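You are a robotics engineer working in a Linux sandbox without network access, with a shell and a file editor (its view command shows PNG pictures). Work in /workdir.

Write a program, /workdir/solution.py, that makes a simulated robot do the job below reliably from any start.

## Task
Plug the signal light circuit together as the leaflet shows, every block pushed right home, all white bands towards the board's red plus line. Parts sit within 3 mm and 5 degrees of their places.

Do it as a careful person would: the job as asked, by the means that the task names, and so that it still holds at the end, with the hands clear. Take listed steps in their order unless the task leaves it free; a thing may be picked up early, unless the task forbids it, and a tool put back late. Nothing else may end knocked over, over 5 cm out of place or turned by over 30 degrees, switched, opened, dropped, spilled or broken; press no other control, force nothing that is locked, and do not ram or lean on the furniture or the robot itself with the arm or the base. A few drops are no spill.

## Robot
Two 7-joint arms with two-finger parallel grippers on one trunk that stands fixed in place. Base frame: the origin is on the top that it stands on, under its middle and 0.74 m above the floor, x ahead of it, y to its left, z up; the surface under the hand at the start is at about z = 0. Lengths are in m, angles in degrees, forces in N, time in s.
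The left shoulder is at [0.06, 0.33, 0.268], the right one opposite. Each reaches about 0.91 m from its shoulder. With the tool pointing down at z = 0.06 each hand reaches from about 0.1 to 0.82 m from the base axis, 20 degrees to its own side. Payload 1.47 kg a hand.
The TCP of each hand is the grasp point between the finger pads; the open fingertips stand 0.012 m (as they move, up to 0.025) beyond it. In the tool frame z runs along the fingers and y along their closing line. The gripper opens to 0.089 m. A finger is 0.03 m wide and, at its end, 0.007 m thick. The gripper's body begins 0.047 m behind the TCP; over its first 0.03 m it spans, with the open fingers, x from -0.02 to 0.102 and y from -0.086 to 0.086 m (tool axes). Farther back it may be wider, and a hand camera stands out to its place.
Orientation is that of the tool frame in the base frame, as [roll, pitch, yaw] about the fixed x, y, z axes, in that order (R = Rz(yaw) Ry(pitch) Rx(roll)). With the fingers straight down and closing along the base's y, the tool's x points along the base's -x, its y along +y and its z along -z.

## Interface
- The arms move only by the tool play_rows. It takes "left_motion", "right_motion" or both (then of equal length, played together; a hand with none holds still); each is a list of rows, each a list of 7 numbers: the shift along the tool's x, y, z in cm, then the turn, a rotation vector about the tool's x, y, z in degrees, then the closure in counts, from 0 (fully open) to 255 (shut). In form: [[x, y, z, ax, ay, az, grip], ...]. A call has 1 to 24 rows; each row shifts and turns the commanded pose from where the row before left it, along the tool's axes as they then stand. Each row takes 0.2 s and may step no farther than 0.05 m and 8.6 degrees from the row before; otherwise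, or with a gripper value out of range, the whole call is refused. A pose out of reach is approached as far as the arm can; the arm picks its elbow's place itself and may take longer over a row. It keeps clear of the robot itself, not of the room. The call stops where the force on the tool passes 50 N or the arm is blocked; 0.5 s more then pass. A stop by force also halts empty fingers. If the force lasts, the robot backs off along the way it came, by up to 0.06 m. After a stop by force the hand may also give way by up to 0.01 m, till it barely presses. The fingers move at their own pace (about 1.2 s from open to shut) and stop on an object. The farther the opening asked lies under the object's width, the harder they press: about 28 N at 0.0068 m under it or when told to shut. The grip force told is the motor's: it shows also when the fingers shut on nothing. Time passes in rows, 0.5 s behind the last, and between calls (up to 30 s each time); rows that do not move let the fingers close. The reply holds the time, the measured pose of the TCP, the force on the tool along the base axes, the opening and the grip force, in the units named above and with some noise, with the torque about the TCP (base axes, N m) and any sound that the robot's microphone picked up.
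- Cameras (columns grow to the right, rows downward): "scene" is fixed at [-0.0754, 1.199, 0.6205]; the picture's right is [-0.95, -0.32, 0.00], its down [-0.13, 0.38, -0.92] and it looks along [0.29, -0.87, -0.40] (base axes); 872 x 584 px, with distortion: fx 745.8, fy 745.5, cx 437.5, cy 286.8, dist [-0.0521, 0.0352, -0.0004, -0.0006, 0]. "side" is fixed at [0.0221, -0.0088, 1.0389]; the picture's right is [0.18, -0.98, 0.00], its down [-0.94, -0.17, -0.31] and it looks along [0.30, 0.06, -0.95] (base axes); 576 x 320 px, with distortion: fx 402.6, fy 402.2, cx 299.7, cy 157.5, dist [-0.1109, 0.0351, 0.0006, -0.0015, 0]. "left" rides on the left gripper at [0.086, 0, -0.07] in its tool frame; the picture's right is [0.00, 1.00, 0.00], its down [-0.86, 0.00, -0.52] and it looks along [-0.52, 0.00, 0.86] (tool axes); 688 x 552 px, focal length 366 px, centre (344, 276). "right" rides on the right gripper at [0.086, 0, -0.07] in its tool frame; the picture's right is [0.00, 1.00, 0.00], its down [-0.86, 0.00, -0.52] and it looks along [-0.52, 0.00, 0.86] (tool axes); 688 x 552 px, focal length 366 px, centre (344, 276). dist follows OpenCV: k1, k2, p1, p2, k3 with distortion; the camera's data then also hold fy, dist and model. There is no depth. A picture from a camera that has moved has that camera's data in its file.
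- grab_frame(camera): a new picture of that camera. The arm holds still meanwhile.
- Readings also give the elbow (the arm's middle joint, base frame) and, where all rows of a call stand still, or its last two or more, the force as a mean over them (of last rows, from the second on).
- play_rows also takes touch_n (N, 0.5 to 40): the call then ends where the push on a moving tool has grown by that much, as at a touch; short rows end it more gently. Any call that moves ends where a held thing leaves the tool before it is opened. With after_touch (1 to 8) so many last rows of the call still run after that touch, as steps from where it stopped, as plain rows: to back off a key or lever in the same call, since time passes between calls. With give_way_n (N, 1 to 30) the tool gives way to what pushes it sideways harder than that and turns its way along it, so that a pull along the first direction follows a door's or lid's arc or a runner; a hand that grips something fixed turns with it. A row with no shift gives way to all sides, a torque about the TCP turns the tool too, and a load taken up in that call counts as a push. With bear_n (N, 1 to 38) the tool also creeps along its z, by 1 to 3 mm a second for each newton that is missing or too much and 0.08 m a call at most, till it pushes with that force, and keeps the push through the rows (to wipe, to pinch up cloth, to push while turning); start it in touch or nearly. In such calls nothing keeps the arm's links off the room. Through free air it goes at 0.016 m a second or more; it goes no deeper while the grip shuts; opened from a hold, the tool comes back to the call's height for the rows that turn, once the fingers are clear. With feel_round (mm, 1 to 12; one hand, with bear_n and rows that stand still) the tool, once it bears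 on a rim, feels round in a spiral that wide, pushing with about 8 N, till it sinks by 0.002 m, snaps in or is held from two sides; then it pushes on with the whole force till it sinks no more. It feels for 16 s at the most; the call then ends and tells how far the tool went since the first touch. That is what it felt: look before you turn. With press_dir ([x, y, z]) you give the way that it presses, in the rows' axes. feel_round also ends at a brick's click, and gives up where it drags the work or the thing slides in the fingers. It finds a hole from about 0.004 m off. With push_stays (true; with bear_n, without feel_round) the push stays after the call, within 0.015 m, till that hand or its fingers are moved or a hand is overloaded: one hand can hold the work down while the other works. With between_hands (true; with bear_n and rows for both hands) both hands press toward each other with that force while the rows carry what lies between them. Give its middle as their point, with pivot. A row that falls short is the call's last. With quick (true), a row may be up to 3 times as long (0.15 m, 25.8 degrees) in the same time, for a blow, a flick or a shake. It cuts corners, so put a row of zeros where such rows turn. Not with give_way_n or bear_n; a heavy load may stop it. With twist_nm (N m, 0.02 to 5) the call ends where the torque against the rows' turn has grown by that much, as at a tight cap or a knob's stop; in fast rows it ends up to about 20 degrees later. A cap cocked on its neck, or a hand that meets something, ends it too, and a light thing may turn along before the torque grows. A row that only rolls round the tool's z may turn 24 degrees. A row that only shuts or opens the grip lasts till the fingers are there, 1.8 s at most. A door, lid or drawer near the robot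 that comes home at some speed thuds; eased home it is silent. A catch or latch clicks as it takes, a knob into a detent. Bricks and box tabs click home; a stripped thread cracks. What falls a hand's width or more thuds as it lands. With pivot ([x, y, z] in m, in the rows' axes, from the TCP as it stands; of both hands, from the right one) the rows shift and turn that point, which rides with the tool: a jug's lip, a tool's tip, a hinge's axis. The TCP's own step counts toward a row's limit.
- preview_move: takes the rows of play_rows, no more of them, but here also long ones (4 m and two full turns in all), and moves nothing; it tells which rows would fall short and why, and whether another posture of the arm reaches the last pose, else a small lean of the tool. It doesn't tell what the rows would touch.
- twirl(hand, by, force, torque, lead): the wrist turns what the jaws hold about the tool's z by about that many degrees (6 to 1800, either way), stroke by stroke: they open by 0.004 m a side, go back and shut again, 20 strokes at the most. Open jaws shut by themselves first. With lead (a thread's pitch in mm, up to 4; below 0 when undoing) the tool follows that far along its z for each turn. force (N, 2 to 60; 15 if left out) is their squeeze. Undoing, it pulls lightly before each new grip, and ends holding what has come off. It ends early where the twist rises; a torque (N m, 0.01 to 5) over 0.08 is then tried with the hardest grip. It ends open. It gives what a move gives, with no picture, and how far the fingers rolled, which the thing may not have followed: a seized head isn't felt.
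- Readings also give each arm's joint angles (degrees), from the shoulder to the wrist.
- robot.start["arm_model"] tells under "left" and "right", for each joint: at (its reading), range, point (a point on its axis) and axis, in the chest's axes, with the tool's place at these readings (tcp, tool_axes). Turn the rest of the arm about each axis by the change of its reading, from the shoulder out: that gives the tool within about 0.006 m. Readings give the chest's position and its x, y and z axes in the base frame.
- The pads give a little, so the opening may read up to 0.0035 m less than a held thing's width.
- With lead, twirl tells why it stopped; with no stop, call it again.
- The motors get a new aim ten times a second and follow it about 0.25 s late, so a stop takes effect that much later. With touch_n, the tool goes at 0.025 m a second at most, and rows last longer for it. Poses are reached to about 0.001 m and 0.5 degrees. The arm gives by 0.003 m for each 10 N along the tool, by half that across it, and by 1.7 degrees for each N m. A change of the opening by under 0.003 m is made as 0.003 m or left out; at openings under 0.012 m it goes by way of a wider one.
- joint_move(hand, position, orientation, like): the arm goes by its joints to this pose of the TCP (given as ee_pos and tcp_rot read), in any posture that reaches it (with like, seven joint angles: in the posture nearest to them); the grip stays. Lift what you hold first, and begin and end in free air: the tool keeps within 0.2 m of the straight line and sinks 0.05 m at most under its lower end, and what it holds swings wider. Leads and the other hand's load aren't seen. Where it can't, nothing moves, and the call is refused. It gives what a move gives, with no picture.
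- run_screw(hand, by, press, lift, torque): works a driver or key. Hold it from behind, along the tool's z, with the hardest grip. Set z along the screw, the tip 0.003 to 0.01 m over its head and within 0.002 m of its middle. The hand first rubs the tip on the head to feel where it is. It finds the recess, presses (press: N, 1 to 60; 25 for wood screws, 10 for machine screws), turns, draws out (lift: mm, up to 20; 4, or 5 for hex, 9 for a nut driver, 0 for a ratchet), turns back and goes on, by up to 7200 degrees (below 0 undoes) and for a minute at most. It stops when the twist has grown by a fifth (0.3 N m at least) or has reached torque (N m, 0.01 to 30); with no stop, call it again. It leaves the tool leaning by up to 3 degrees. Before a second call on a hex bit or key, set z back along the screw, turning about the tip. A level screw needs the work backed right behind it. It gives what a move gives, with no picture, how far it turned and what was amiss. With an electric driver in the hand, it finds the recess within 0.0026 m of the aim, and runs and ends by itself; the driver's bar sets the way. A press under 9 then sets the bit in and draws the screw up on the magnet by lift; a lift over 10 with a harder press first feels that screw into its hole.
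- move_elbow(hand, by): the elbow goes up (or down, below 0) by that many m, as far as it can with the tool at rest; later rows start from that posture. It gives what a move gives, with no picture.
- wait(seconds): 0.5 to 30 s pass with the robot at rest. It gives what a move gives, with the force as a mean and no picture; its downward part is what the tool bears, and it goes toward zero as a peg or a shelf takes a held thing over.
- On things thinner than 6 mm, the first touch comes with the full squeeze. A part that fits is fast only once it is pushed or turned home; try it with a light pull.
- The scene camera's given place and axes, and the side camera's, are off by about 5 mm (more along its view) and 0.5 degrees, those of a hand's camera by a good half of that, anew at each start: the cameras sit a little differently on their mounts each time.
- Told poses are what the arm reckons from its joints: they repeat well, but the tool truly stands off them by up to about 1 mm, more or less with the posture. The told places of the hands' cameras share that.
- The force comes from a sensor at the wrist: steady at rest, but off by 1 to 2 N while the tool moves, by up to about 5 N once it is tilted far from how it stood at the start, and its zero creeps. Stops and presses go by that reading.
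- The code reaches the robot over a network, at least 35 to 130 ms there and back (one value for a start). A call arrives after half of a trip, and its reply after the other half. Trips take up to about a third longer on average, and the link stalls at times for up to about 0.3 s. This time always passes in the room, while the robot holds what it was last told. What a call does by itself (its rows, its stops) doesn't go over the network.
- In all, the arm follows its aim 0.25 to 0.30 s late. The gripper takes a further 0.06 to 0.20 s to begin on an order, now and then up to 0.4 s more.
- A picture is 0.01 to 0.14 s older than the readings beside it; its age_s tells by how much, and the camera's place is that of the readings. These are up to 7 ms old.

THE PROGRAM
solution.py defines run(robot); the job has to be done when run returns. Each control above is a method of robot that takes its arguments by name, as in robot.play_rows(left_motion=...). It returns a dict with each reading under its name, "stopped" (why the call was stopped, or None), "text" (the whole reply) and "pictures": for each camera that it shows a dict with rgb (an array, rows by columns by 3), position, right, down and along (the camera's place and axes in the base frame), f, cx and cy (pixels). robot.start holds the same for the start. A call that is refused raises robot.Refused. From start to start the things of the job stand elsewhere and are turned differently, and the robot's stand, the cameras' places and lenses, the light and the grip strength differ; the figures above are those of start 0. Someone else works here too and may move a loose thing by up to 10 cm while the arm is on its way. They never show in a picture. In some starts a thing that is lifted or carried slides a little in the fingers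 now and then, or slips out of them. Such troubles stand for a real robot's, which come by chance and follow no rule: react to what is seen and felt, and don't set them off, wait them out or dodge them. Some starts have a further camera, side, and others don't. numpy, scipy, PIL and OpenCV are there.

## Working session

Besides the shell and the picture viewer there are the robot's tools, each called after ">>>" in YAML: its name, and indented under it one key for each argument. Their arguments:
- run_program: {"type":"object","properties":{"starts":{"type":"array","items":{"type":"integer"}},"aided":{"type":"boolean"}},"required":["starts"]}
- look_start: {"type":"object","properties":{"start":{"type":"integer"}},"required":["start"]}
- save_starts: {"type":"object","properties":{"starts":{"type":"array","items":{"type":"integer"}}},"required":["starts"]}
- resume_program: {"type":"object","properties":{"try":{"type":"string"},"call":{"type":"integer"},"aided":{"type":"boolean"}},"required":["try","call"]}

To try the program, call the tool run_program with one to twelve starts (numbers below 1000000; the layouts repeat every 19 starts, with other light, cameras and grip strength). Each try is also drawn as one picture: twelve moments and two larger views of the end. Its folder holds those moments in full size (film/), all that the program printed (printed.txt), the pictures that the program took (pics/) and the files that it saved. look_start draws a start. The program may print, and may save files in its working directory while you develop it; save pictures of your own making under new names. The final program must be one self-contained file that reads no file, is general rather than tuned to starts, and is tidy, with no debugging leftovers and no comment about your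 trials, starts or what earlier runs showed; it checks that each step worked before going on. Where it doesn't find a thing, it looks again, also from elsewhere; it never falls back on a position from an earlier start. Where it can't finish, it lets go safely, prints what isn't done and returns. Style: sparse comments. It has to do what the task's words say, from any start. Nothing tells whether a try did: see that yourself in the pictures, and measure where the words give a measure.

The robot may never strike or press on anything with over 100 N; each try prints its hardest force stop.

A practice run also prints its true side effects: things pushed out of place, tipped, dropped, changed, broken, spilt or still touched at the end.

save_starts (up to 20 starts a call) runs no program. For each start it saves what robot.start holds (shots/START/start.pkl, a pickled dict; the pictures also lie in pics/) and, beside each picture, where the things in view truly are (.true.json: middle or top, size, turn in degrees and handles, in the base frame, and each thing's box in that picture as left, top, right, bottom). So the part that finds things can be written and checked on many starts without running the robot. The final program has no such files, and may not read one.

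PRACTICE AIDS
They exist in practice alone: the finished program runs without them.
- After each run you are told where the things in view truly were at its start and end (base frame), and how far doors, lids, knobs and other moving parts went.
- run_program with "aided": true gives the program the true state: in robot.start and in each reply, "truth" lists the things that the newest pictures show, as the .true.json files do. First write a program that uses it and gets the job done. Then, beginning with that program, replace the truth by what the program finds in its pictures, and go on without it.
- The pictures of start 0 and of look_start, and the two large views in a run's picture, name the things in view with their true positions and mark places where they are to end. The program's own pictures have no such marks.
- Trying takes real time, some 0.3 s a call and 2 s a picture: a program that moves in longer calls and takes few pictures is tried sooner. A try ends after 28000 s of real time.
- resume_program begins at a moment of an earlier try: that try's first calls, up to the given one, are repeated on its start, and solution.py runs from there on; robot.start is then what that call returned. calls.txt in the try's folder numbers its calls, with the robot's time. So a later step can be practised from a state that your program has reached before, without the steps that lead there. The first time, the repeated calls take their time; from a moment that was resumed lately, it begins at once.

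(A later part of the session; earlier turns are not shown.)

```bash
cd /workdir && cat src/30_shapes.py src/35_view.py
```

```text
# ---------------------------------------------------------------- what the things look like

# Hue (degrees), saturation and value: each range fades out over the margin that follows it.
COLOURS = {"red": ((-15, 8, 6), (0.45, 1, 0.15), (45, 255, 20)),
           "orange": ((19, 34, 4), (0.60, 1, 0.10), (50, 255, 20)),
           "yellow": ((41, 60, 4), (0.62, 1, 0.10), (50, 255, 20)),
           "green": ((105, 160, 20), (0.35, 1, 0.15), (35, 255, 15)),
           "purple": ((265, 305, 15), (0.30, 1, 0.12), (35, 255, 15)),
           "sky": ((190, 216, 12), (0.22, 1, 0.14), (30, 255, 15)),
           "navy": ((205, 235, 12), (0.32, 1, 0.14), (35, 255, 15)),
           "beige": ((33, 52, 10), (0.22, 0.55, 0.10), (60, 255, 25)),
           "white": ((0, 360, 1), (0, 0.13, 0.09), (110, 255, 35)),
           "paper": ((0, 360, 1), (0, 0.22, 0.08), (70, 255, 25)),
           "black": ((0, 360, 1), (0, 0.22, 0.14), (0, 75, 25)),
           "metal": ((0, 360, 1), (0, 0.18, 0.10), (70, 255, 30))}
CHANNEL = {name: k for k, name in enumerate(COLOURS)}
EDGE_WAYS = 8
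BEVEL = 0.0004


class Shape:
    """Sample points on the faces and edges of a thing. A part is (colour, low, high, round axis), in mm."""

    def __init__(self, parts, step, mark=0):
        self.boxes = [Box(pose(), np.array(low) * MM, np.array(high) * MM) for _, low, high, _ in parts]
        centres = np.array([box.frame[:3, 3] for box in self.boxes])
        solids = np.array([box.half * (1 if axis is None else np.where(np.arange(3) == axis, 1, 0.75))
                           for box, (*_, axis) in zip(self.boxes, parts)])
        self.cores = np.stack([centres - solids + BEVEL, centres + solids - BEVEL], 1).astype(np.float32)
        rows = []
        for k, (box, (colour, *_, axis)) in enumerate(zip(self.boxes, parts)):
            pitch = min(step * MM, max(box.half.min(), 0.45 * step * MM))
            faces = self.box_faces(box.half, pitch) if axis is None else self.rod_faces(box.half, axis, pitch)
            groups = [(*face, CHANNEL[colour]) for face in faces]
            if axis is None:
                groups += [(*edge, -1) for edge in self.box_edges(box.half, 0.8 * step * MM)]
            rows += [np.c_[p + centres[k], np.broadcast_to(d, p.shape), np.tile((size, channel, k), (len(p), 1))]
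                     for p, d, size, channel in groups]
        rows = np.vstack(rows)
        rows = rows[(np.abs(rows[:, None, :3] - centres) >= solids).any(2).all(1)].astype(np.float32)
        self.points, self.ways, self.sizes = rows[:, :3], rows[:, 3:6], rows[:, 6]
        self.channel, self.part = rows[:, 7].astype(int), rows[:, 8].astype(int)
        self.edge = self.channel < 0
        self.points -= BEVEL * self.edge[:, None] * (1 - self.ways) * np.sign(self.points - centres[self.part])
        self.mark, self.mark_colour = mark, parts[mark][0]
        self.middle, self.mark_middle = centres[0], centres[mark]
        corners = np.vstack([box.corners() for box in self.boxes])
        self.bounds = Box(pose(), corners.min(0), corners.max(0))

    @staticmethod
    def cells(half, pitch):
        count = max(1, round(2 * half / pitch))
        return (np.arange(count) + 0.5) * 2 * half / count - half

    def box_faces(self, half, pitch):
        for axis, sign in itertools.product(range(3), (-1, 1)):
            points = grid(*[[sign * (h + 1e-4)] if a == axis else self.cells(h, pitch) for a, h in enumerate(half)])
            yield points, sign * np.eye(3)[axis], 4e6 * half.prod() / half[axis] / len(points)

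    def box_edges(self, half, pitch):
        for axis in range(3):
            along = self.cells(half[axis], pitch)
            points = grid(*[along if a == axis else [-h - 1e-4, h + 1e-4] for a, h in enumerate(half)])
            yield points, np.eye(3)[axis], min(2.5, half.min() / MM / 2) * 2 * half[axis] / MM / len(along)

    def rod_faces(self, half, axis, pitch):
        radius, along = half[axis - 1], self.cells(half[axis], pitch)
        count = max(6, round(2 * math.pi * radius / pitch))
        for angle in np.arange(count) * 2 * math.pi / count:
            normal = np.roll([0, math.cos(angle), math.sin(angle)], axis)
            area = 4e6 * math.pi * radius * half[axis] / count / len(along)
            yield radius * normal + np.outer(along, np.eye(3)[axis]), normal, area
        for points, normal, area in self.box_faces(half, pitch):
            if normal[axis]:
                yield points[np.linalg.norm(np.delete(points, axis, 1), axis=1) < radius], normal, area


def block_parts(kind):
    """The parts of a block and the one to look for; z = 0 under the body, the band towards +y."""
    colour, *_ = kind.split()
    paint = {"resistor": "beige", "link": "purple", "fuse": "white", "battery": "orange"}.get(
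        kind, "black" if "button" in kind else colour)
    height = 18 if kind == "battery" else 22
    parts = [(paint, (-10.5, -18, 0), (10.5, 18, height), None)]
    if kind == "battery":
        parts += [(paint, (-8.8, -16.3, 18), (8.8, 10.2, 64), None)]
    elif kind == "resistor":
        parts += [("sky", (-3.3, -9, 22.2), (3.3, 9, 28.8), 1)]
    elif kind == "fuse":
        parts += [("metal", (-3, -11.5, 22), (3, 11.5, 29), None)]
    elif kind == "link":
        parts += [("metal", (-1.6, -11, 26.8), (1.6, 11, 30), None)]
    elif "button" in kind:
        parts += [(colour, (-6.5, -6.5, 25), (6.5, 6.5, 29), 2), ("metal", (-8, -8, 22), (8, 8, 25), 2)]
    else:
        parts += [(colour, (-5, -5, 22), (5, 5, 35.7), 2)]
    if banded(kind):
        parts += [("white", (-10.7, 10.5, 0.36 * height), (10.7, 18.2, height + 0.2), None)]
    parts += [("metal", (-1.7, y - 1.7, -15), (1.7, y + 1.7, 0), None) for y in (-9.5, 9.5)]
    return parts, int(kind in ("resistor", "battery") or "button" in kind)


def banded(kind):
    return kind == "battery" or "light" in kind


# The leaflet's steps: which block goes where on the board, whose y points to the red line.
COLUMNS, ROWS = (-0.096, -0.026, 0.035, 0.096), (0.052, 0.0, -0.052)
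CIRCUIT = [(kind, (x, y))
           for x, colour in zip(COLUMNS[1:], ("green", "red", "yellow"))
           for kind, y in zip((colour + " light", "resistor", colour + " button"), ROWS)]
CIRCUIT += [(kind, (COLUMNS[0], y)) for kind, y in zip(("link", "fuse", "battery"), ROWS)]
KINDS = [kind for kind, _ in CIRCUIT]
BLOCKS = {kind: Shape(parts, 3.0, mark) for kind in KINDS for parts, mark in [block_parts(kind)]}

BOARD_TOP, RACK_TOP = 0.028, 0.022
RACK_SLOTS = grid((-0.032, 0.032), (-0.058, 0, 0.058))
# The frames of the board and the racks lie on their tops.
FIXTURES = {"board": Shape([("white", (-135, -100, -28), (135, 100, 0), None)], 7),
            "black": Shape([("black", (-64, -92, -22), (64, 92, 0), None)], 5),
            "navy": Shape([("navy", (-64, -92, -22), (64, 92, 0), None)], 5)}
PRINT_STEP = 0.0004
LANDMARKS = np.vstack([grid(COLUMNS, [y + d for y in ROWS for d in (-0.0095, 0.0095)]),
                       grid(COLUMNS, (-0.0798, 0.0798)), [(-0.118, 0.0798)]])


def print_darkness(x, y):
    """How dark the board's print is at these places on it."""
    def bar(cx, cy, wide, high):
        return np.maximum(np.abs(x - cx) - wide / 2, np.abs(y - cy) - high / 2)

    def ink(distance):
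        return np.clip(0.5 - distance / 0.0006, 0, 1)

    layers = [ink(bar(0, s * 0.0798, 0.193, 0.0023)) * 0.75 for s in (-1, 1)]
    layers += [ink(bar(-0.118, *size)) * 0.75
               for size in ((0.0798, 0.02, 0.004), (0.0798, 0.004, 0.02), (-0.0798, 0.02, 0.004))]
    for cx in COLUMNS:
        layers += [ink(bar(cx, s * cy, 0.0015, high)) * 0.8
                   for s in (-1, 1) for cy, high in ((0.0705, 0.018), (0.026, 0.033))]
        for cy in ROWS:
            layers += [ink(np.abs(bar(cx, cy, 0.0235, 0.0385)) - 0.0003) * 0.5]
            layers += [ink(np.hypot(x - cx, y - cy - d) - 0.0025) for d in (-0.0095, 0.0095)]
    return np.max(layers, 0).astype(np.float32)


def patch(centre, reach, step):
    """A square raster of points (x, y, 0) round the centre, y by rows."""
    side = np.arange(-round(reach / step), round(reach / step) + 1) * step
    x, y = np.meshgrid(centre[0] + side, centre[1] + side)
    return np.stack([x, y, 0 * x], -1)


PRINTS = [print_darkness(*patch(mark, 0.0068, PRINT_STEP)[..., :2].transpose(2, 0, 1)) for mark in LANDMARKS]


# ---------------------------------------------------------------- seeing

def colour_table():
    """For each 6-bit RGB value, how well it fits each colour."""
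    rgb = (grid(*[np.arange(64) * 4 + 2] * 3)[None] / 255).astype(np.float32)
    hue, saturation, value = cv2.cvtColor(rgb, cv2.COLOR_RGB2HSV)[0].T
    saturation, value = saturation * value / (value + 0.02), 255 * value
    table = []
    for (h0, h1, fade), *ranges in COLOURS.values():
        fit = np.clip(1 - (np.abs((hue - (h0 + h1) / 2 + 180) % 360 - 180) - (h1 - h0) / 2) / fade, 0, 1)
        for level, (low, high, fade) in zip((saturation, value), ranges):
            fit *= np.clip(1 - np.maximum(low - level, level - high) / fade, 0, 1)
        table.append(fit)
    return np.array(table, np.float32)


COLOUR_TABLE = colour_table()


def blocked(points, eye, low, high):
    """Which points a box hides from the eye; all in the box's axes."""
    ray = 1 / (eye - points + 1e-9)
    a, b = (low - points) * ray, (high - points) * ray
    enter, leave = np.minimum(a, b).max(-1), np.maximum(a, b).min(-1)
    return (leave > np.maximum(enter, 0)) & (enter < 1)


class View:
    """A picture of a hand's camera, as maps of colour fit, colour evidence and edge evidence."""

    def __init__(self, picture, arm, screens=()):
        self.arm, self.screens = arm, list(screens)
        self.told, self.opening = arm.pose @ arm.mount, arm.width
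        self.f, self.centre = float(picture["f"]), np.array([picture["cx"], picture["cy"]], np.float32) - 0.5
        self.picture = picture["rgb"]
        self.develop()

    def develop(self):
        rgb = cv2.GaussianBlur((self.picture * self.arm.gains).clip(0, 255).astype(np.uint8), (0, 0), 0.6)
        self.grey = rgb[..., 1].copy()
        self.height, self.width = self.grey.shape
        self.open = self.past_fingers()
        r, g, b = (rgb.astype(np.int32) >> 2).transpose(2, 0, 1)
        fits = COLOUR_TABLE[:, r * 4096 + g * 64 + b] * self.open
        around = (int(self.f * 0.08 / max(self.told[2, 3] - 0.02, 0.1)),) * 2
        share = cv2.blur(self.open, around) + 1e-3
        maps = [fit - 0.4 - 0.6 * cv2.blur(fit, around) / share for fit in fits]
        light = np.log(cv2.GaussianBlur(rgb.astype(np.float32), (0, 0), 0.6) + 25)
        dx, dy = (cv2.Sobel(light, -1, *way, scale=1 / 8) for way in ((1, 0), (0, 1)))
        xx, xy, yy = (cv2.transform(product, np.full((1, 3), 1 / 3)) for product in (dx * dx, dx * dy, dy * dy))
        for angle in np.arange(EDGE_WAYS) * math.pi / EDGE_WAYS:
            c, s = math.cos(angle), math.sin(angle)
            along, across = c * c * xx + 2 * c * s * xy + s * s * yy, s * s * xx - 2 * c * s * xy + c * c * yy
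            strength = np.sqrt(np.maximum(across - 2 * along, 0))
            maps.append(1.25 * strength / (strength + 0.035) - 0.25)
        self.fits = (255 * fits).astype(np.uint8)
        self.maps = (127.5 * np.array(maps) * self.open + 128).clip(0, 255).astype(np.uint8)

    @property
    def pose(self):
        return self.told @ self.arm.camera_error

    def past_fingers(self):
        mask = np.zeros((self.height, self.width), np.uint8)
        mask[2:-22, 2:-2] = 1
        eye = inverse(self.arm.mount @ self.arm.camera_error)
        for box in gripper_boxes(self.opening)[:10]:
            points = apply(eye, box.skin(0.01))
            corners = self.pixels(points[points[:, 2] > 0.02])
            if len(corners):
                hull = cv2.convexHull(corners.astype(np.int32))
                cv2.fillConvexPoly(mask, hull, 0)
                cv2.polylines(mask, [hull], True, 0, 5)
        return mask.astype(np.float32)

    def pixels(self, seen):
        return seen[..., :2] * (self.f / np.maximum(seen[..., 2:], 1e-3)) + self.centre

    def project(self, points):
        return self.pixels(apply(inverse(self.pose), points))

    def ray(self, pixel):
        return self.pose[:3, :3] @ np.r_[(pixel - self.centre) / self.f, 1]

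    def sample(self, stack, pixels, channel=0):
        u = pixels[..., 0].clip(0, self.width - 1)
        v = pixels[..., 1].clip(0, self.height - 1) + self.height * channel
        u, v = (np.atleast_2d(a).astype(np.float32) for a in (u, v))
        return cv2.remap(stack.reshape(-1, self.width), u, v, cv2.INTER_LINEAR).reshape(pixels.shape[:-1])

    def shows(self, points, screens=()):
        """Which of these points the picture shows, past the fingers and the boxes."""
        seen = self.sample(self.open, self.project(points)) > 0.9
        for box in [*self.screens, *screens]:
            local = inverse(box.frame)
            seen &= ~blocked(apply(local, points), apply(local, self.pose[None, :3, 3]), MM - box.half, box.half - MM)
        return seen

    def sight(self, shape, poses, pick=slice(None)):
        """For each pose, the weight of the shape's points in the picture and the map to read for them."""
        relative = (inverse(self.pose) @ poses).astype(np.float32)
        eye = inverse(relative)[:, None, :3, 3]
        points, ways, edge = shape.points[pick], shape.ways[pick], shape.edge[pick]
        back = eye - points
        facing = (back * ways).sum(-1) / np.sqrt((back * back).sum(-1))
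        weight = shape.sizes[pick] * np.where(edge, np.sqrt(np.maximum(1 - facing ** 2, 0)), np.maximum(facing, 0))
        for low, high in shape.cores[:2]:
            weight *= ~blocked(points, eye, low, high)
        run = self.pixels(apply(relative, points + MM * ways)) - self.pixels(apply(relative, points))
        way = np.round(np.arctan2(run[..., 1], run[..., 0]) * EDGE_WAYS / math.pi).astype(int) % EDGE_WAYS
        return weight, np.where(edge, len(COLOURS) + way, shape.channel[pick])

    def evidence(self, points, poses, channel):
        pixels = self.pixels(apply((inverse(self.pose) @ poses).astype(np.float32), points))
        return (self.sample(self.maps, pixels, channel).astype(np.float32) - 128) / 127.5

    def clear_of(self, board, mark, screens):
        return self.shows(apply(board, patch(mark, 0.006, 0.006).reshape(-1, 3)), screens).all()

    def landmarks(self, board, reach, screens=()):
        """The board's printed marks that are found within reach of their places, and their pixels."""
        found = []
        for mark, template in zip(LANDMARKS, PRINTS):
            area = apply(board, patch(mark, 0.0068 + reach, PRINT_STEP))
            if not self.clear_of(board, mark, screens):
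                continue
            match = cv2.matchTemplate(-self.sample(self.grey, self.project(area)).astype(np.float32),
                                      template, cv2.TM_CCOEFF_NORMED)
            _, best, _, (u, v) = cv2.minMaxLoc(match)
            if best > 0.75 and 0 < min(u, v) and max(u, v) < len(match) - 1:
                peak = [k + (a - c) / (2 * (a - 2 * b + c) - 1e-9)
                        for k, (a, b, c) in ((u, match[v, u - 1:u + 2]), (v, match[v - 1:v + 2, u]))]
                place = np.r_[mark + (np.array(peak) - (len(match) - 1) / 2) * PRINT_STEP, 0]
                found.append((*mark, 0, *self.project(apply(board, place[None]))[0]))
        return np.array(found).reshape(-1, 5)


def exposed(shape, view, T, screens):
    weight, channel = (a[0] for a in view.sight(shape, T[None]))
    whole = weight.sum()
    keep = np.flatnonzero(weight > 0)
    keep = keep[view.shows(apply(T, shape.points[keep]), screens)]
    return keep, weight[keep], channel[keep], whole


def refine(shape, views, T, spread, axes=None, screens=(), rounds=6, count=120, faces=1.0):
    """The pose near T that fits the pictures best. The spread, in mm and degrees, is 0 for what stays."""
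    random = np.random.default_rng(1)
    pivot = pose(apply(T, shape.middle[None])[0], axes)
    scale = np.asarray(spread) * np.repeat([MM, math.pi / 180], 3)
    mean, width = np.zeros(6), np.eye(6)
    for k in range(rounds):
        if k % 3 == 0:
            seen = [(view, *exposed(shape, view, pivot @ twist(mean * scale) @ inverse(pivot) @ T, screens))
                    for view in views]
        steps = mean + np.vstack([np.zeros(6), random.normal(size=(count, 6)) @ width])
        poses = pivot @ twist(steps * scale) @ inverse(pivot) @ T
        scores = -2.0 * (steps ** 2 * (scale > 0)).sum(1)
        for view, keep, weight, channel, _ in seen:
            if len(keep):
                evidence = view.evidence(shape.points[keep], poses, channel)
                scores += evidence @ np.where(shape.edge[keep], weight, faces * weight)
        best = steps[np.argsort(-scores)[:count // 10]]
        mean = np.average(best, 0, np.linspace(1, 0.2, len(best)))
        width = np.linalg.cholesky(np.cov(best.T) + 0.15 * width.T @ width + 1e-6 * np.eye(6)).T
    return pivot @ twist(mean * scale) @ inverse(pivot) @ T


class Match:
    """How well a shape at a pose agrees with pictures."""

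    def __init__(self, shape, views, T, screens=()):
        self.pose, self.score, self.shown = T, 0.0, 0.0
        sums, weights = np.zeros((2, len(shape.boxes) + 1))
        for view in views:
            keep, weight, channel, whole = exposed(shape, view, T, screens)
            if not len(keep):
                continue
            evidence = view.evidence(shape.points[keep], T[None], channel)[0]
            fit = view.sample(view.fits, view.project(apply(T, shape.points[keep])), shape.channel[keep].clip(0)) / 255
            group = np.where(shape.edge[keep], len(shape.boxes), shape.part[keep])
            sums += np.bincount(group, weight * np.where(shape.edge[keep], evidence, fit), len(sums))
            weights += np.bincount(group, weight, len(sums))
            self.score += float(evidence @ weight)
            self.shown += weight.sum() / whole
        self.edges = sums[-1] / (weights[-1] + 1e-6)
        self.body, self.mark = (sums[[0, shape.mark]] + 8) / (weights[[0, shape.mark]] + 16)
        self.rate = self.score / (weights.sum() + 1e-6)

    @property
    def likely(self):
        return self.shown > 0.5 and self.edges > 0.24 and self.body > 0.4 and self.mark > 0.25

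    @property
    def fair(self):
        """Enough for a block that is expected there: glare or shade may dull one of its colours."""
        dull, bright = sorted((self.body, self.mark))
        return self.likely or self.shown > 0.5 and self.edges > 0.33 and dull > 0.1 and bright > 0.5

    @property
    def sure(self):
        return self.likely and self.edges > 0.36 and self.body > 0.65 and self.mark > 0.38
```

```bash
cd /workdir && cat src/40_world.py
```

```text
# ---------------------------------------------------------------- where things are

MAP_STEP = 0.003
MAP = patch((0.3, 0), 0.6, MAP_STEP)[:, 100:-95]
# A block at rest: upright, on either side or on either end.
RESTS = np.array([flat_pose(0, 0, z, yaw) @ turn(axis, angle) for yaw in range(0, 360, 15) for axis, angle, z in
                  (("x", 0, 0), ("y", 90, 0.0105), ("y", -90, 0.0105), ("x", 90, 0.018), ("x", -90, 0.018))])


def mosaic(views, colour, height):
    """How well each place of the map, at this height, fits the colour: from -1 to 1, 0 where unseen."""
    total, count = np.zeros((2,) + MAP.shape[:2], np.float32)
    for view in views:
        pixels = view.project(MAP + (0, 0, height))
        seen = view.sample(view.open, pixels)
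        total += seen * (view.sample(view.fits, pixels, CHANNEL[colour]) / 127.5 - 1)
        count += seen
    return total / np.maximum(count, 1)


def find_slab(field, half, height, yaws, rim=0.018):
    """The pose of the rectangle in which the field is high, with a low rim round it."""
    best = (-np.inf, None)
    for yaw in yaws:
        local = np.abs(patch((0, 0), math.hypot(*half) + rim, MAP_STEP) @ turn("z", yaw)[:3, :3])
        out = np.maximum(local[..., 0] - half[0], local[..., 1] - half[1])
        _, score, _, (u, v) = cv2.minMaxLoc(cv2.filter2D(field, -1, (2.0 * (out < 0) - (out < rim)).astype(np.float32),
                                                         borderType=cv2.BORDER_CONSTANT))
        best = max(best, (score, flat_pose(*MAP[v, u, :2], height, yaw)), key=lambda b: b[0])
    return best[1]


def over(T, half, points, margin=0.0):
    return (np.abs(apply(inverse(T), points)[..., :2]) < half[:2] + margin).all(-1)


def pictures_of(views, point):
    """The pictures that show the point, nearest first."""
    around = point + grid(*[(-0.008, 0.008)] * 3)
    return sorted((view for view in views if view.shows(around).any()),
                  key=lambda view: np.linalg.norm(view.pose[:3, 3] - point) + 0.3 * (1 - view.shows(around).mean()))


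def print_misses(found, board):
    return np.concatenate([(view.project(apply(board, marks[:, :3])) - marks[:, 3:]).ravel() for view, marks in found])


class Block:
    def __init__(self, kind, T):
        self.kind, self.shape, self.pose = kind, BLOCKS[kind], T
        self.slot, self.home = None, False

    @property
    def middle(self):
        return apply(self.pose, self.shape.middle[None])[0]

    def boxes(self):
        return [box.moved(self.pose) for box in self.shape.boxes]

    def balls(self, T):
        return np.array([[*(T @ box.frame)[:3, 3], np.linalg.norm(box.half) * 0.9] for box in self.shape.boxes])


class World:
    """What is known of the board, the racks, the leaflet and the blocks."""

    def __init__(self):
        self.fixtures, self.leaflet, self.blocks, self.held = {}, None, [], []

    @property
    def board(self):
        return self.fixtures["board"]

    def fixture_boxes(self):
        return [FIXTURES[name].boxes[0].moved(T) for name, T in self.fixtures.items()]

    def leaflet_box(self):
        return Box(self.leaflet @ turn("y", 30), (-0.003, -0.22, 0), (0.1, 0.22, 0.31))

    def obstacles(self, but=None):
        if self.leaflet is None:
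            return [Box(shift(0.40) @ turn("y", 30), (0, -1, 0), (0.2, 1, 0.31))]
        return [self.leaflet_box(), *self.fixture_boxes(),
                *(block.shape.bounds.moved(block.pose) for block in self.blocks if block is not but)]

    def surroundings(self, point, but=None):
        """All that fingers could meet near this point."""
        near = [block for block in self.blocks if block is not but and np.linalg.norm(block.middle - point) < 0.16]
        boxes = [box for box in (*self.fixture_boxes(), *ROOM, *STAND, *FEET) if box.distance(point) < 0.2]
        return [self.leaflet_box(), *boxes, *(box for block in near for box in block.boxes())]

    def walls(self, point, but):
        """The surroundings of a block's middle, without what it lies on."""
        return [box for box in self.surroundings(point, but) if box.corners()[:, 2].max() > point[2] - 0.007]

    def move_board(self, T):
        for block in self.blocks:
            if block.slot is not None:
                block.pose = T @ inverse(self.board) @ block.pose
        self.fixtures["board"] = T

    def track_board(self, views, screens=()):
        """Fit the board's pose to its printed marks. Returns whether the board is about where it was."""
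        screens, begin = [*screens, *self.screens()], self.board
        expected = sum(view.clear_of(begin, mark, screens) for view in views for mark in LANDMARKS)
        found = [(view, view.landmarks(begin, 0.005, screens)) for view in views]

        def moved(x):
            return begin @ flat_pose(x[0] * MM, x[1] * MM, 0, x[2])

        def misses(x):
            return np.r_[x * (0.7, 0.7, 3), print_misses(found, moved(x))]

        x = least_squares(misses, np.zeros(3), loss="soft_l1").x
        if (np.abs(misses(x)[3:]) < 2).sum() / 2 < 0.4 * expected - 1:
            return False
        self.move_board(moved(x))
        return True

    def screens(self, but=None):
        return self.fixture_boxes() + [box for block in self.blocks if block is not but for box in block.boxes()[:2]]

    def find_board(self, views):
        shape = FIXTURES["board"]
        field = mosaic(views, "white", BOARD_TOP)
        T = find_slab(field, shape.boxes[0].half[:2], BOARD_TOP, range(0, 180, 3))
        T = refine(shape, views, T, (5, 5, 0, 0, 0, 2))
        line = grid(np.linspace(-0.125, 0.095, 60), np.linspace(0.072, 0.087, 10), [0])

        def red_line(T):
            return sum(view.sample(view.fits, view.project(apply(T, line)), CHANNEL["red"]).mean() for view in views)

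        T = max(T, T @ turn("z", 180), key=red_line)
        if sum(len(view.landmarks(T, 0.007)) for view in views) < 8:
            return False
        self.move_board(T)
        return True

    def find_racks(self, views):
        for colour in ("black", "navy"):
            shape = FIXTURES[colour]
            T = find_slab(mosaic(views, colour, RACK_TOP), shape.boxes[0].half[:2], RACK_TOP, range(0, 180, 4))
            self.fixtures[colour] = refine(shape, views, T, (4, 4, 0, 0, 0, 2))

    def find_leaflet(self, views):
        field = mosaic(views, "paper", 0)
        for name, T in self.fixtures.items():
            field[over(T, FIXTURES[name].boxes[0].half, MAP, 0.012)] = -0.3
        field[MAP[..., 0] < 0.33] = -1
        self.leaflet = find_slab(field, (0.05, 0.21), 0, range(-30, 31, 2), 0.025) @ shift(-0.05)

    def calibrate(self, views):
        """Fit the board's pose and the cameras' mounts to the printed marks. Returns whether they agree."""
        arms = list({view.arm.name: view.arm for view in views}.values())
        spread = np.array([0.003, 0.003, 0.006, 0.006, 0.006, 0.006])
        begin = self.board

        def assume(x):
            self.fixtures["board"] = begin @ flat_pose(x[0] * MM, x[1] * MM, 0, x[2])
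            for arm, error in zip(arms, x[3:].reshape(-1, 6)):
                arm.camera_error = twist(error * spread)

        def misses(x):
            assume(x)
            return np.r_[x[3:], print_misses(found, self.board)]

        x = np.zeros(3 + 6 * len(arms))
        for reach in (0.008, 0.003):
            found = [(view, view.landmarks(self.board, reach, self.screens())) for view in views]
            x = least_squares(misses, x, loss="soft_l1").x
            assume(x)
        near = [view.arm for view, marks in found if len(marks) >= 6 and view.told[2, 3] < 0.25]
        if min(near.count(arm) for arm in arms) < 2 or np.median(np.abs(print_misses(found, self.board))) > 0.6:
            assume(0 * x)
            return False
        blank = apply(self.board, grid((-0.061, 0.005, 0.066), np.linspace(-0.07, 0.07, 15), [0]))
        for arm in arms:
            greys = np.vstack([view.picture[tuple(view.project(blank[view.shows(blank)]).astype(int).T[::-1])]
                               for view in views if view.arm is arm])
            grey = np.median(greys[greys.max(1) < 240], 0)
            arm.gains = grey.mean() / grey
        for view in views:
            view.develop()
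        return True

    def supports(self):
        return [(None, None)] + [(T, FIXTURES[name].boxes[0].half) for name, T in self.fixtures.items()]

    def missing(self, kind):
        return KINDS.count(kind) - sum(block.kind == kind for block in self.blocks + self.held)

    def spare(self, kind):
        return [block for block in self.blocks if block.kind == kind and not block.slot]

    def at(self, slot):
        return next((block for block in self.blocks if block.slot == slot), None)

    def done(self, slot):
        return self.at(slot) is not None and self.at(slot).home

    def in_the_way(self, slot):
        room = Box(self.board @ shift(*slot), (-0.024, -0.02, 0), (0.024, 0.02, 0.06))
        return [block for block in self.blocks
                if not block.slot and box_gaps(block.pose[None], block.shape.boxes, [room]).min() < 0]

    def in_reach(self, point):
        x, y = point[0], abs(point[1])
        return (0 < x < 0.62 and y < 0.55 and math.hypot(x - 0.06, y - 0.33) > 0.07
                and self.leaflet_box().distance(point * (1, 1, 0) + (0, 0, 0.002)) > 0)

    def rest_poses(self, shape, view, pixel):
        """Poses at rest in which the block's mark would show at this pixel."""
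        marks = apply(RESTS, shape.mark_middle[None])[:, 0]
        eye, ray, found = view.pose[:3, 3], view.ray(pixel), []
        for top, half in self.supports():
            lift = np.where(RESTS[:, 2, 2] > 0.5, 0.018, 0) if top is None else top[2, 3]
            placed = RESTS.copy()
            placed[:, :3, 3] += eye + np.outer((marks[:, 2] + lift - eye[2]) / ray[2], ray) - marks
            middles = apply(placed, shape.middle[None])[:, 0]
            if top is None:
                borne = ~np.any([over(*support, middles, -0.004) for support in self.supports()[1:]], 0)
            else:
                borne = over(top, half, middles)
            found += list(placed[borne])
        return np.array(found)

    def spots(self, shape, views):
        """Pictures and pixels at which the mark of such a block may show, best first."""
        found, channel = [], CHANNEL[shape.mark_colour]
        for view in views:
            size = view.f * 0.55 * np.median(shape.boxes[shape.mark].half) / (view.pose[2, 3] - 0.02)
            inner, outer = (cv2.blur(cv2.blur(view.fits[channel], (k, k)), (k, k)).astype(np.float32)
                            for k in (int(2.5 * size) | 1, int(9 * size) | 1))
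            field = cv2.GaussianBlur(inner - 1.3 * outer, (0, 0), 1.5)
            v, u = np.nonzero((field == cv2.dilate(field, np.ones((int(5 * size) | 1,) * 2))) & (field > 30))
            found += [(field[y, x], view, np.array([x, y], float)) for x, y in zip(u, v)]
        return [(view, pixel) for _, view, pixel in sorted(found, key=lambda f: -f[0]) if view.ray(pixel)[2] < -0.3]

    def best_rest(self, shape, views, poses):
        """The best fit that can be reached from these poses by sliding and turning on the level."""
        screens, pick = self.screens(), slice(None, None, 3)
        step = 0.5 * np.median(shape.boxes[shape.mark].half)
        nudges = np.array([shift(*nudge) for nudge in step * grid((-1, 0, 1), (-1, 0, 1))])
        poses, scores = nudges[:, None] @ poses, 0
        for view in views:
            weight, channel = view.sight(shape, poses[4], pick)
            scores += np.array([(weight * view.evidence(shape.points[pick], row, channel)).sum(1) for row in poses])
        starts = [poses[scores[:, k].argmax(), k] for k in np.argsort(-scores.max(0))[:5]]
        if max(Match(shape, views, T, screens).edges for T in starts[:3]) < 0.08:
            return None
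        matches = [Match(shape, views, refine(shape, views, T, (2, 2, 0, 0, 0, 6), None, screens, 3, 60), screens)
                   for T in starts]
        T = max(matches, key=lambda m: m.score).pose
        return self.settle(shape, views, T, screens)

    def settle(self, shape, views, T, screens):
        """Fit a loose block, and let it lean where several pictures agree that it does."""
        level = Match(shape, views, refine(shape, views, T, (1.5, 1.5, 0, 0, 0, 4), None, screens), screens)
        if level.shown < 1.5 or level.edges < 0.15:
            return level
        free = Match(shape, views, refine(shape, views, level.pose, (2, 2, 2.5, 6, 6, 3), None, screens, 9), screens)
        hooked = T[2, 2] > 0.7 and T[2, 3] < RACK_TOP - MM
        return free if hooked or free.score > level.score * 1.15 and gap(free.pose, level.pose)[1] > 5 else level

    def standing(self, kind, views):
        """Matches for such a block in the racks and in its own places on the board."""
        shape, screens = BLOCKS[kind], self.screens()
        places = [self.fixtures[rack] @ shift(x, y) for rack in ("black", "navy") for x, y in RACK_SLOTS]
        for T in places + [self.board @ shift(*slot) for wanted, slot in CIRCUIT if wanted == kind]:
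            near = pictures_of(views, T[:3, 3] + (0, 0, 0.02))[:4]
            match = max((Match(shape, near, T @ turn("z", flip), screens) for flip in (0, 180)[:1 + banded(kind)]),
                        key=lambda m: m.score)
            if match.mark > 0.25 and match.body > 0.4:
                fitted = refine(shape, near, match.pose, (1, 1, 0, 0, 0, 0), None, screens, 4)
                match = Match(shape, near, fitted, screens)
                if match.sure or T[2, 3] < BOARD_TOP - MM:
                    yield match

    def slot_of(self, block):
        """The place in the circuit that the block stands in, if any."""
        for kind, slot in CIRCUIT:
            distance, angle = gap(self.board @ shift(*slot), block.pose)
            if kind == block.kind and distance < 0.003 and (angle < 5 or angle > 175 and not banded(kind)):
                return slot
        return None

    def loose(self, kind, views):
        shape, wanted = BLOCKS[kind], self.missing(kind)
        taken, tries = [box for block in self.blocks for box in block.boxes()[:2]], 0
        for view, pixel in self.spots(shape, views):
            ray = view.ray(pixel)
            line = view.pose[:3, 3] + np.outer((np.linspace(0.01, 0.05, 9) - view.pose[2, 3]) / ray[2], ray)
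            if not self.in_reach(line[0]) or any(box.distance(line).min() < 0.002 for box in taken):
                continue
            poses = self.rest_poses(shape, view, pixel)
            near = [view] + [other for other in pictures_of(views, line[2]) if other is not view][:3]
            match, tries = self.best_rest(shape, near, poses) if len(poses) else None, tries + 1
            if match and match.likely:
                yield match
                if match.sure:
                    taken += Block(kind, match.pose).boxes()[:2]
                    wanted -= 1
            if wanted == 0 or tries > 20:
                return

    def find_blocks(self, views):
        """Add the blocks that are not known and that these pictures show."""
        for search in (self.standing, self.loose):
            found = [(match, kind) for kind in BLOCKS if self.missing(kind) for match in search(kind, views)]
            for match, kind in sorted(found, key=lambda f: -f[0].rate):
                block = Block(kind, match.pose)
                if (match.likely and self.missing(kind)
                        and all(np.linalg.norm(other.middle - block.middle) > 0.017 for other in self.blocks)):
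                    block.slot = self.slot_of(block)
                    self.blocks.append(block)

    def find_again(self, view, block):
        """Fit a block at rest to one near picture. Returns False if it should show there and does not."""
        shape, screens, T = block.shape, self.screens(block), block.pose
        for spread in ((), (5, 5, 0, 0, 0, 10)):
            if spread:
                T = refine(shape, [view], block.pose, spread, None, screens, 6, 240)
            match = Match(shape, [view], refine(shape, [view], T, (1.5, 1.5, 0, 0, 0, 3), None, screens), screens)
            if match.sure:
                break
        if match.fair:
            turned = Match(shape, [view], match.pose @ turn("z", 180), screens)
            block.pose = (turned if banded(block.kind) and turned.rate > match.rate + 0.02 else match).pose
        return match.fair or match.shown < 0.5

    def seat_height(self, views, block):
        """How far a plugged block stands above the board, or None if it does not show."""
        shape, screens = block.shape, self.screens(block)
        match = Match(shape, views, refine(shape, views, block.pose, (0, 0, 2.5, 0, 0, 0), None, screens), screens)
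        return match.pose[2, 3] - BOARD_TOP if match.fair else None
```

```bash
cd /workdir && cat src/50_grips.py
```

```text
# ---------------------------------------------------------------- choosing how to take a block

# The tool's pose is in the block's frame. A block is held to "plug" it in, to "pass" it on or to "shift" it.
Grip = namedtuple("Grip", "cost use tool width opening")
Pick = namedtuple("Pick", "cost arm block grip way")
USE_COST = {"plug": 0.0, "pass": 1.5, "shift": 4.0}
AWKWARD = 3.8


def contact(shape, axis):
    """The width of a block along this axis, and the points of its middle plane behind which pads can bear."""
    body = shape.boxes[0]
    if axis == 2:
        level = shape.bounds.frame[2, 3]
        return 2 * shape.bounds.half[2], np.array([(x, y, level) for x in (-0.002, 0.002) for y in (-0.0115, 0.0115)])
    spans = [[0] if a == axis else np.linspace(-h, h, 9) * 0.9 for a, h in enumerate(body.half)]
    return 2 * body.half[axis], grid(*spans) + shape.middle


def face_grip(flip):
    """The plain grip from above, on the two broad faces."""
    return Grip(0.0, "plug", shift(z=0.004 + tip_depth(0.021)) @ turn("z", 90 + flip) @ TOOL_DOWN, 0.021, 0.033)


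def end_grip(T):
    """The plain grip from above on the two ends of a lying block, with the camera over the pins."""
    side = np.sign(T[2, 0])
    axes = np.array([(0, 0, -1), (0, -side, 0), (-side, 0, 0)]).T
    return Grip(0.0, "pass", pose((side * 0.017, 0, 0.008), axes), 0.036, 0.048)


def leaves_room(tools, least=0.0015):
    """Which grips on a block's ends leave room for the other hand's face grip."""
    taker = face_grip(0)
    return gripper_gap(tools, 0.036, [box.moved(taker.tool) for box in gripper_boxes(taker.opening)]) > least


def grips(block, boxes):
    """For each way in which the open fingers get round the block, the best grip."""
    up, found = block.pose[2, :3], []
    for axis, angle, flip in itertools.product(range(3), range(0, 360, 15), (1, -1)):
        across = flip * np.eye(3)[axis]
        along = np.roll([0, math.cos(math.radians(angle)), math.sin(math.radians(angle))], axis)
        lean = math.degrees(math.acos(np.clip(-along @ up, -1, 1)))
        if lean > 50 or abs(up[axis]) > 0.6:
            continue
        axes = np.array([np.cross(across, along), across, along]).T
        width, points = contact(block.shape, axis)
        ends = points.mean(0) + grid(np.arange(-15, 16, 3), [0], (13, 10, 7, 5, 2, -1, -4)) * MM @ axes.T
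        tools = np.array([pose(end - along * tip_depth(width), axes) for end in ends])
        on_pad = (points - ends[:, None]) @ axes
        share = ((np.abs(on_pad[..., 0]) < 0.0145) & (on_pad[..., 2] < -0.0005)).mean(1)
        cost = 1 - share + 0.3 * (lean / 30) ** 2 + 15 * np.abs(on_pad[..., 0].mean(1))
        use, usable = "shift", share > (0.99 if axis == 2 else 0.22)
        if axis < 2 and along[2] < -0.7:
            use, cost = "plug", cost + 3 * (1 + along[2]) + 1.2 * axis
            usable &= ends[:, 2] - 0.015 * abs(axes[2, 0]) > 0.0035
        elif axis == 1 and axes[2, 0] < -0.8 and along[2] > -0.3:
            use = "pass"
            usable &= leaves_room(tools)
        tools, options = tools[usable], []
        for margin, extra in ((0.006, 0), (0.004, 0.05), (0.0025, 0.5)) if len(tools) else ():
            opening = min(width + 2 * margin, FULL_WIDTH)
            room = np.minimum(*(gripper_gap(block.pose @ tools, w, boxes) for w in (opening, width + 0.005)))
            total = np.where(room > 0.0014, cost[usable] + extra + 300 * np.maximum(0, 0.0024 - room), np.inf)
            options.append(Grip(total.min() + USE_COST[use], use, tools[total.argmin()], width, opening))
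        found += sorted((grip for grip in options if np.isfinite(grip.cost)), key=lambda grip: grip.cost)[:1]
    return found


def presses(block):
    """Poses of the shut fingertips on the back of a lying block, the flat ones first."""
    back = flat_pose(*block.middle + (0, 0, 0.0105), math.degrees(math.atan2(*block.pose[1::-1, 1])))
    leans = [turn(axis, sign * lean) @ pose(sign * np.array(edge)) for lean in (15, 30, 40) for sign in (1, -1)
             for axis, edge in (("x", (0, 0.007, 0)), ("y", (-0.015, 0, 0)))]
    for lean, along, heading in itertools.product([pose(), *leans], (0, 0.005, -0.005), (0, 180, 90, 270)):
        yield back @ shift(along) @ turn("z", heading) @ lean @ shift(z=tip_depth(0)) @ TOOL_DOWN


def raised(tool, load=None):
    """The pose straight above, at which the fingers and what they hold can travel."""
    balls = gripper_balls(0.03) if load is None else np.vstack([gripper_balls(0.03), load])
    return shift(z=max(0.02, TRAVEL_HEIGHT - (apply(tool, balls[:, :3])[:, 2] - balls[:, 3]).min())) @ tool


def cheapest(options):
    return min((option for option in options if option), key=lambda option: option[0], default=None)


class Planner:
    def __init__(self, mover, world):
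        self.mover, self.world = mover, world
        self.arms = list(mover.arms.values())
        self.tried = []

    def doubt(self, tool):
        """A pose of the tool that has been tried in vain counts as dearer."""
        return 1.5 * sum(gap(tool, T)[0] < 0.01 and gap(tool, T)[1] < 10 for T in self.tried)

    def way_in(self, arm, tool, opening):
        near = tool @ shift(z=-0.03)
        return self.mover.reach(arm, [raised(near), near, tool], opening)

    def way_down(self, arm, block, tool, width, places):
        """The cost and the way of putting the block at the easiest of these places, and that place."""
        load, options = block.balls(inverse(tool)), []
        for T in places:
            if gripper_gap((T @ tool)[None], width + 0.008, self.world.surroundings(T[:3, 3], block))[0] > 0.0005:
                way = self.mover.reach(arm, [raised(T @ tool, load), T @ tool], width, load)
                options.append(way and (way.cost + self.doubt(T @ tool), way, T))
        return cheapest(options)

    def seats(self, block, slot):
        return [self.world.board @ flat_pose(*slot, 0, flip) for flip in ((0,) if banded(block.kind) else (0, 180))]

    def pick(self, blocks, slot, uses=tuple(USE_COST)):
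        """The cheapest of all ways to take one of these blocks."""
        options = [(grip.cost + self.doubt(block.pose @ grip.tool), block, grip) for block in blocks
                   for grip in grips(block, self.world.surroundings(block.middle)) if grip.use in uses]
        best = None
        for (cost, block, grip), arm in itertools.product(sorted(options, key=lambda option: option[0]), self.arms):
            if best and cost > best.cost:
                break
            way = self.way_in(arm, block.pose @ grip.tool, grip.opening)
            if way and grip.use == "plug":
                then = self.way_down(arm, block, grip.tool, grip.width, self.seats(block, slot))
            elif way and grip.use == "shift":
                then = self.free_spot(arm, block, grip.tool, grip.width, block.pose)
            else:
                then = way and (0.0,)
            best = cheapest([best, then and Pick(cost + way.cost + then[0], arm, block, grip, way)])
        return best

    def passable(self, block, T):
        """Whether a block that lay at T could be taken by its ends."""
        grip = end_grip(T)
        ways = (self.way_in(arm, T @ grip.tool, grip.opening) for arm in self.arms)
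        return (gripper_gap((T @ grip.tool)[None], grip.opening, self.world.walls(T[:3, 3], block))[0] > 0.003
                and any(way and way.cost < 1 for way in ways))

    def slides(self, block, walls, turns):
        """Free straight paths, as moves of the whole, that take a lying block to where it is passable; best first."""
        middle, grip = block.middle, end_grip(block.pose)
        steps = grid(*[np.arange(-11, 12) * 0.014] * 2, [0], [0], [0], np.radians(turns))
        for top, half in self.world.supports()[1:]:
            if over(top, half, middle[None])[0]:
                steps = steps[over(top, half, middle + steps[:, :3], -0.012)]
        room = gripper_gap(pose(middle) @ twist(steps) @ pose(-middle) @ block.pose @ grip.tool, grip.opening, walls)
        effort = np.linalg.norm(steps * (1, 1, 0, 0, 0, 0.06), axis=1) + 6 * np.maximum(0, 0.010 - room)
        for k in np.argsort(effort):
            path = pose(middle) @ twist(np.linspace(0, steps[k], 12)) @ pose(-middle)
            if room[k] > 0.003 and steps[k].any():
                gaps = box_gaps(path @ block.pose, block.shape.boxes, walls).min(1)
                if gaps.min() > min(gaps[0] - 0.0005, 0.002) and self.passable(block, path[-1] @ block.pose):
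                    yield path

    def drag(self, block):
        """An arm and its way that slide a lying block into the open by the fingertips on its back."""
        if abs(block.pose[2, 0]) < 0.97:
            return None
        walls = self.world.walls(block.middle, block)
        tools = [tool for tool in presses(block) if gripper_gap(tool[None], 0, walls)[0] > 0.002]
        tools.sort(key=self.doubt)
        options = ((arm, tool, self.mover.reach(arm, [raised(tool), tool], 0)) for tool in tools for arm in self.arms)
        options = list(itertools.islice((option for option in options if option[2]), 12))
        upright = any(tool[2, 2] < -0.99 for _, tool, _ in options)
        paths = self.slides(block, walls, (0, -20, 20, -40, 40) if upright else (0,))
        for path in itertools.islice(paths, 12 if options else 0):
            best = None
            for rank, (arm, tool, way) in enumerate(options):
                if (path[-1, 0, 0] > 0.99 or tool[2, 2] < -0.99) and gripper_gap(path @ tool, 0, walls).min() > 0.002:
                    way = self.mover.reach(arm, [*way.poses, *(path[3::4] @ tool)], 0)
                    best = cheapest([best, way and Pick(way.cost + 0.1 * rank, arm, block, None, way)])
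            if best:
                return best
        return None

    def free_spot(self, arm, block, tool, width, T):
        """Where to lay a block that is now at T. One held by its faces is stood on its pins, to tip over."""
        others = [*self.world.obstacles(block), *STAND, *FEET]
        upright = abs(tool[0, 1]) > 0.7
        rests = RESTS[(np.abs(RESTS[:, 2, 2 if upright else 0]) > 0.9) & ((RESTS @ tool)[:, 2, 2] < -0.6)]
        spots = grid(np.arange(0.15, 0.43, 0.02), np.arange(-0.36, 0.37, 0.02), [0.01])
        spots = spots[np.min([box.distance(spots) for box in others], 0) > 0.042]
        places = np.array([shift(x, y) @ rest for x, y, _ in spots for rest in rests]).reshape(-1, 4, 4)
        if not len(places):
            return None
        fingers = np.vstack([box.corners() for box in gripper_boxes(width)[:6:5]])
        places[:, 2, 3] -= np.minimum(apply(places, block.shape.bounds.corners())[..., 2].min(1),
                                      apply(places @ tool, fingers)[..., 2].min(1) - 0.002)
        places = places[box_gaps(places, [block.shape.bounds], others)[:, 0] > 0.022]
        turned = np.linalg.norm(places[:, :3, :3] - T[:3, :3], axis=(1, 2))
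        effort = 5 * np.linalg.norm(places[:, :3, 3] - T[:3, 3], axis=1) + 0.1 * turned + 3 * np.abs(places[:, 1, 3])
        for place in places[np.argsort(effort)][:90:3]:
            down = self.way_down(arm, block, tool, width, [place])
            if down and (upright or self.passable(block, place)):
                return down
        return None

    def meeting(self, giver, tool, takes):
        """Where the hands meet in a V: cost, the giver's way, the taker's way and which of these grips it uses."""
        taker, side, best = self.mover.other(giver), SIDE[giver.name], None
        for x, z, tilt, yaw in ((0.32, 0.22, 45, 0), (0.30, 0.24, 30, 0), (0.28, 0.26, 45, 25), (0.28, 0.26, 45, -25)):
            T = flat_pose(x, 0, z, yaw) @ turn("x", side * tilt) @ turn("z", -90 * side * np.sign(tool[0, 2]))
            give = self.mover.reach(giver, [T @ tool, T @ tool @ shift(z=-0.07)], 0.046)
            for grip in takes if give else ():
                poses = [T @ grip.tool @ shift(z=-back) for back in (0.075, 0.03, 0)]
                take = self.mover.reach(taker, poses, grip.opening)
                cost = grip.cost + give.cost + self.doubt(T @ tool)
                best = cheapest([best, take and (cost + take.cost, give, take, grip)])
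            if best and best[0] < 1.5:
                break
        return best

    def passing(self, giver, slot):
        taker, block, takes = self.mover.other(giver), giver.block, []
        for grip in (face_grip(0), face_grip(180)):
            then = self.way_down(taker, block, grip.tool, grip.width, self.seats(block, slot))
            takes += [grip._replace(cost=then[0])] if then else []
        return self.meeting(giver, inverse(giver.hold), takes)

    def showing(self, holder):
        return self.meeting(self.mover.other(holder), end_grip(turn("y", -90)).tool, [face_grip(0), face_grip(180)])
```

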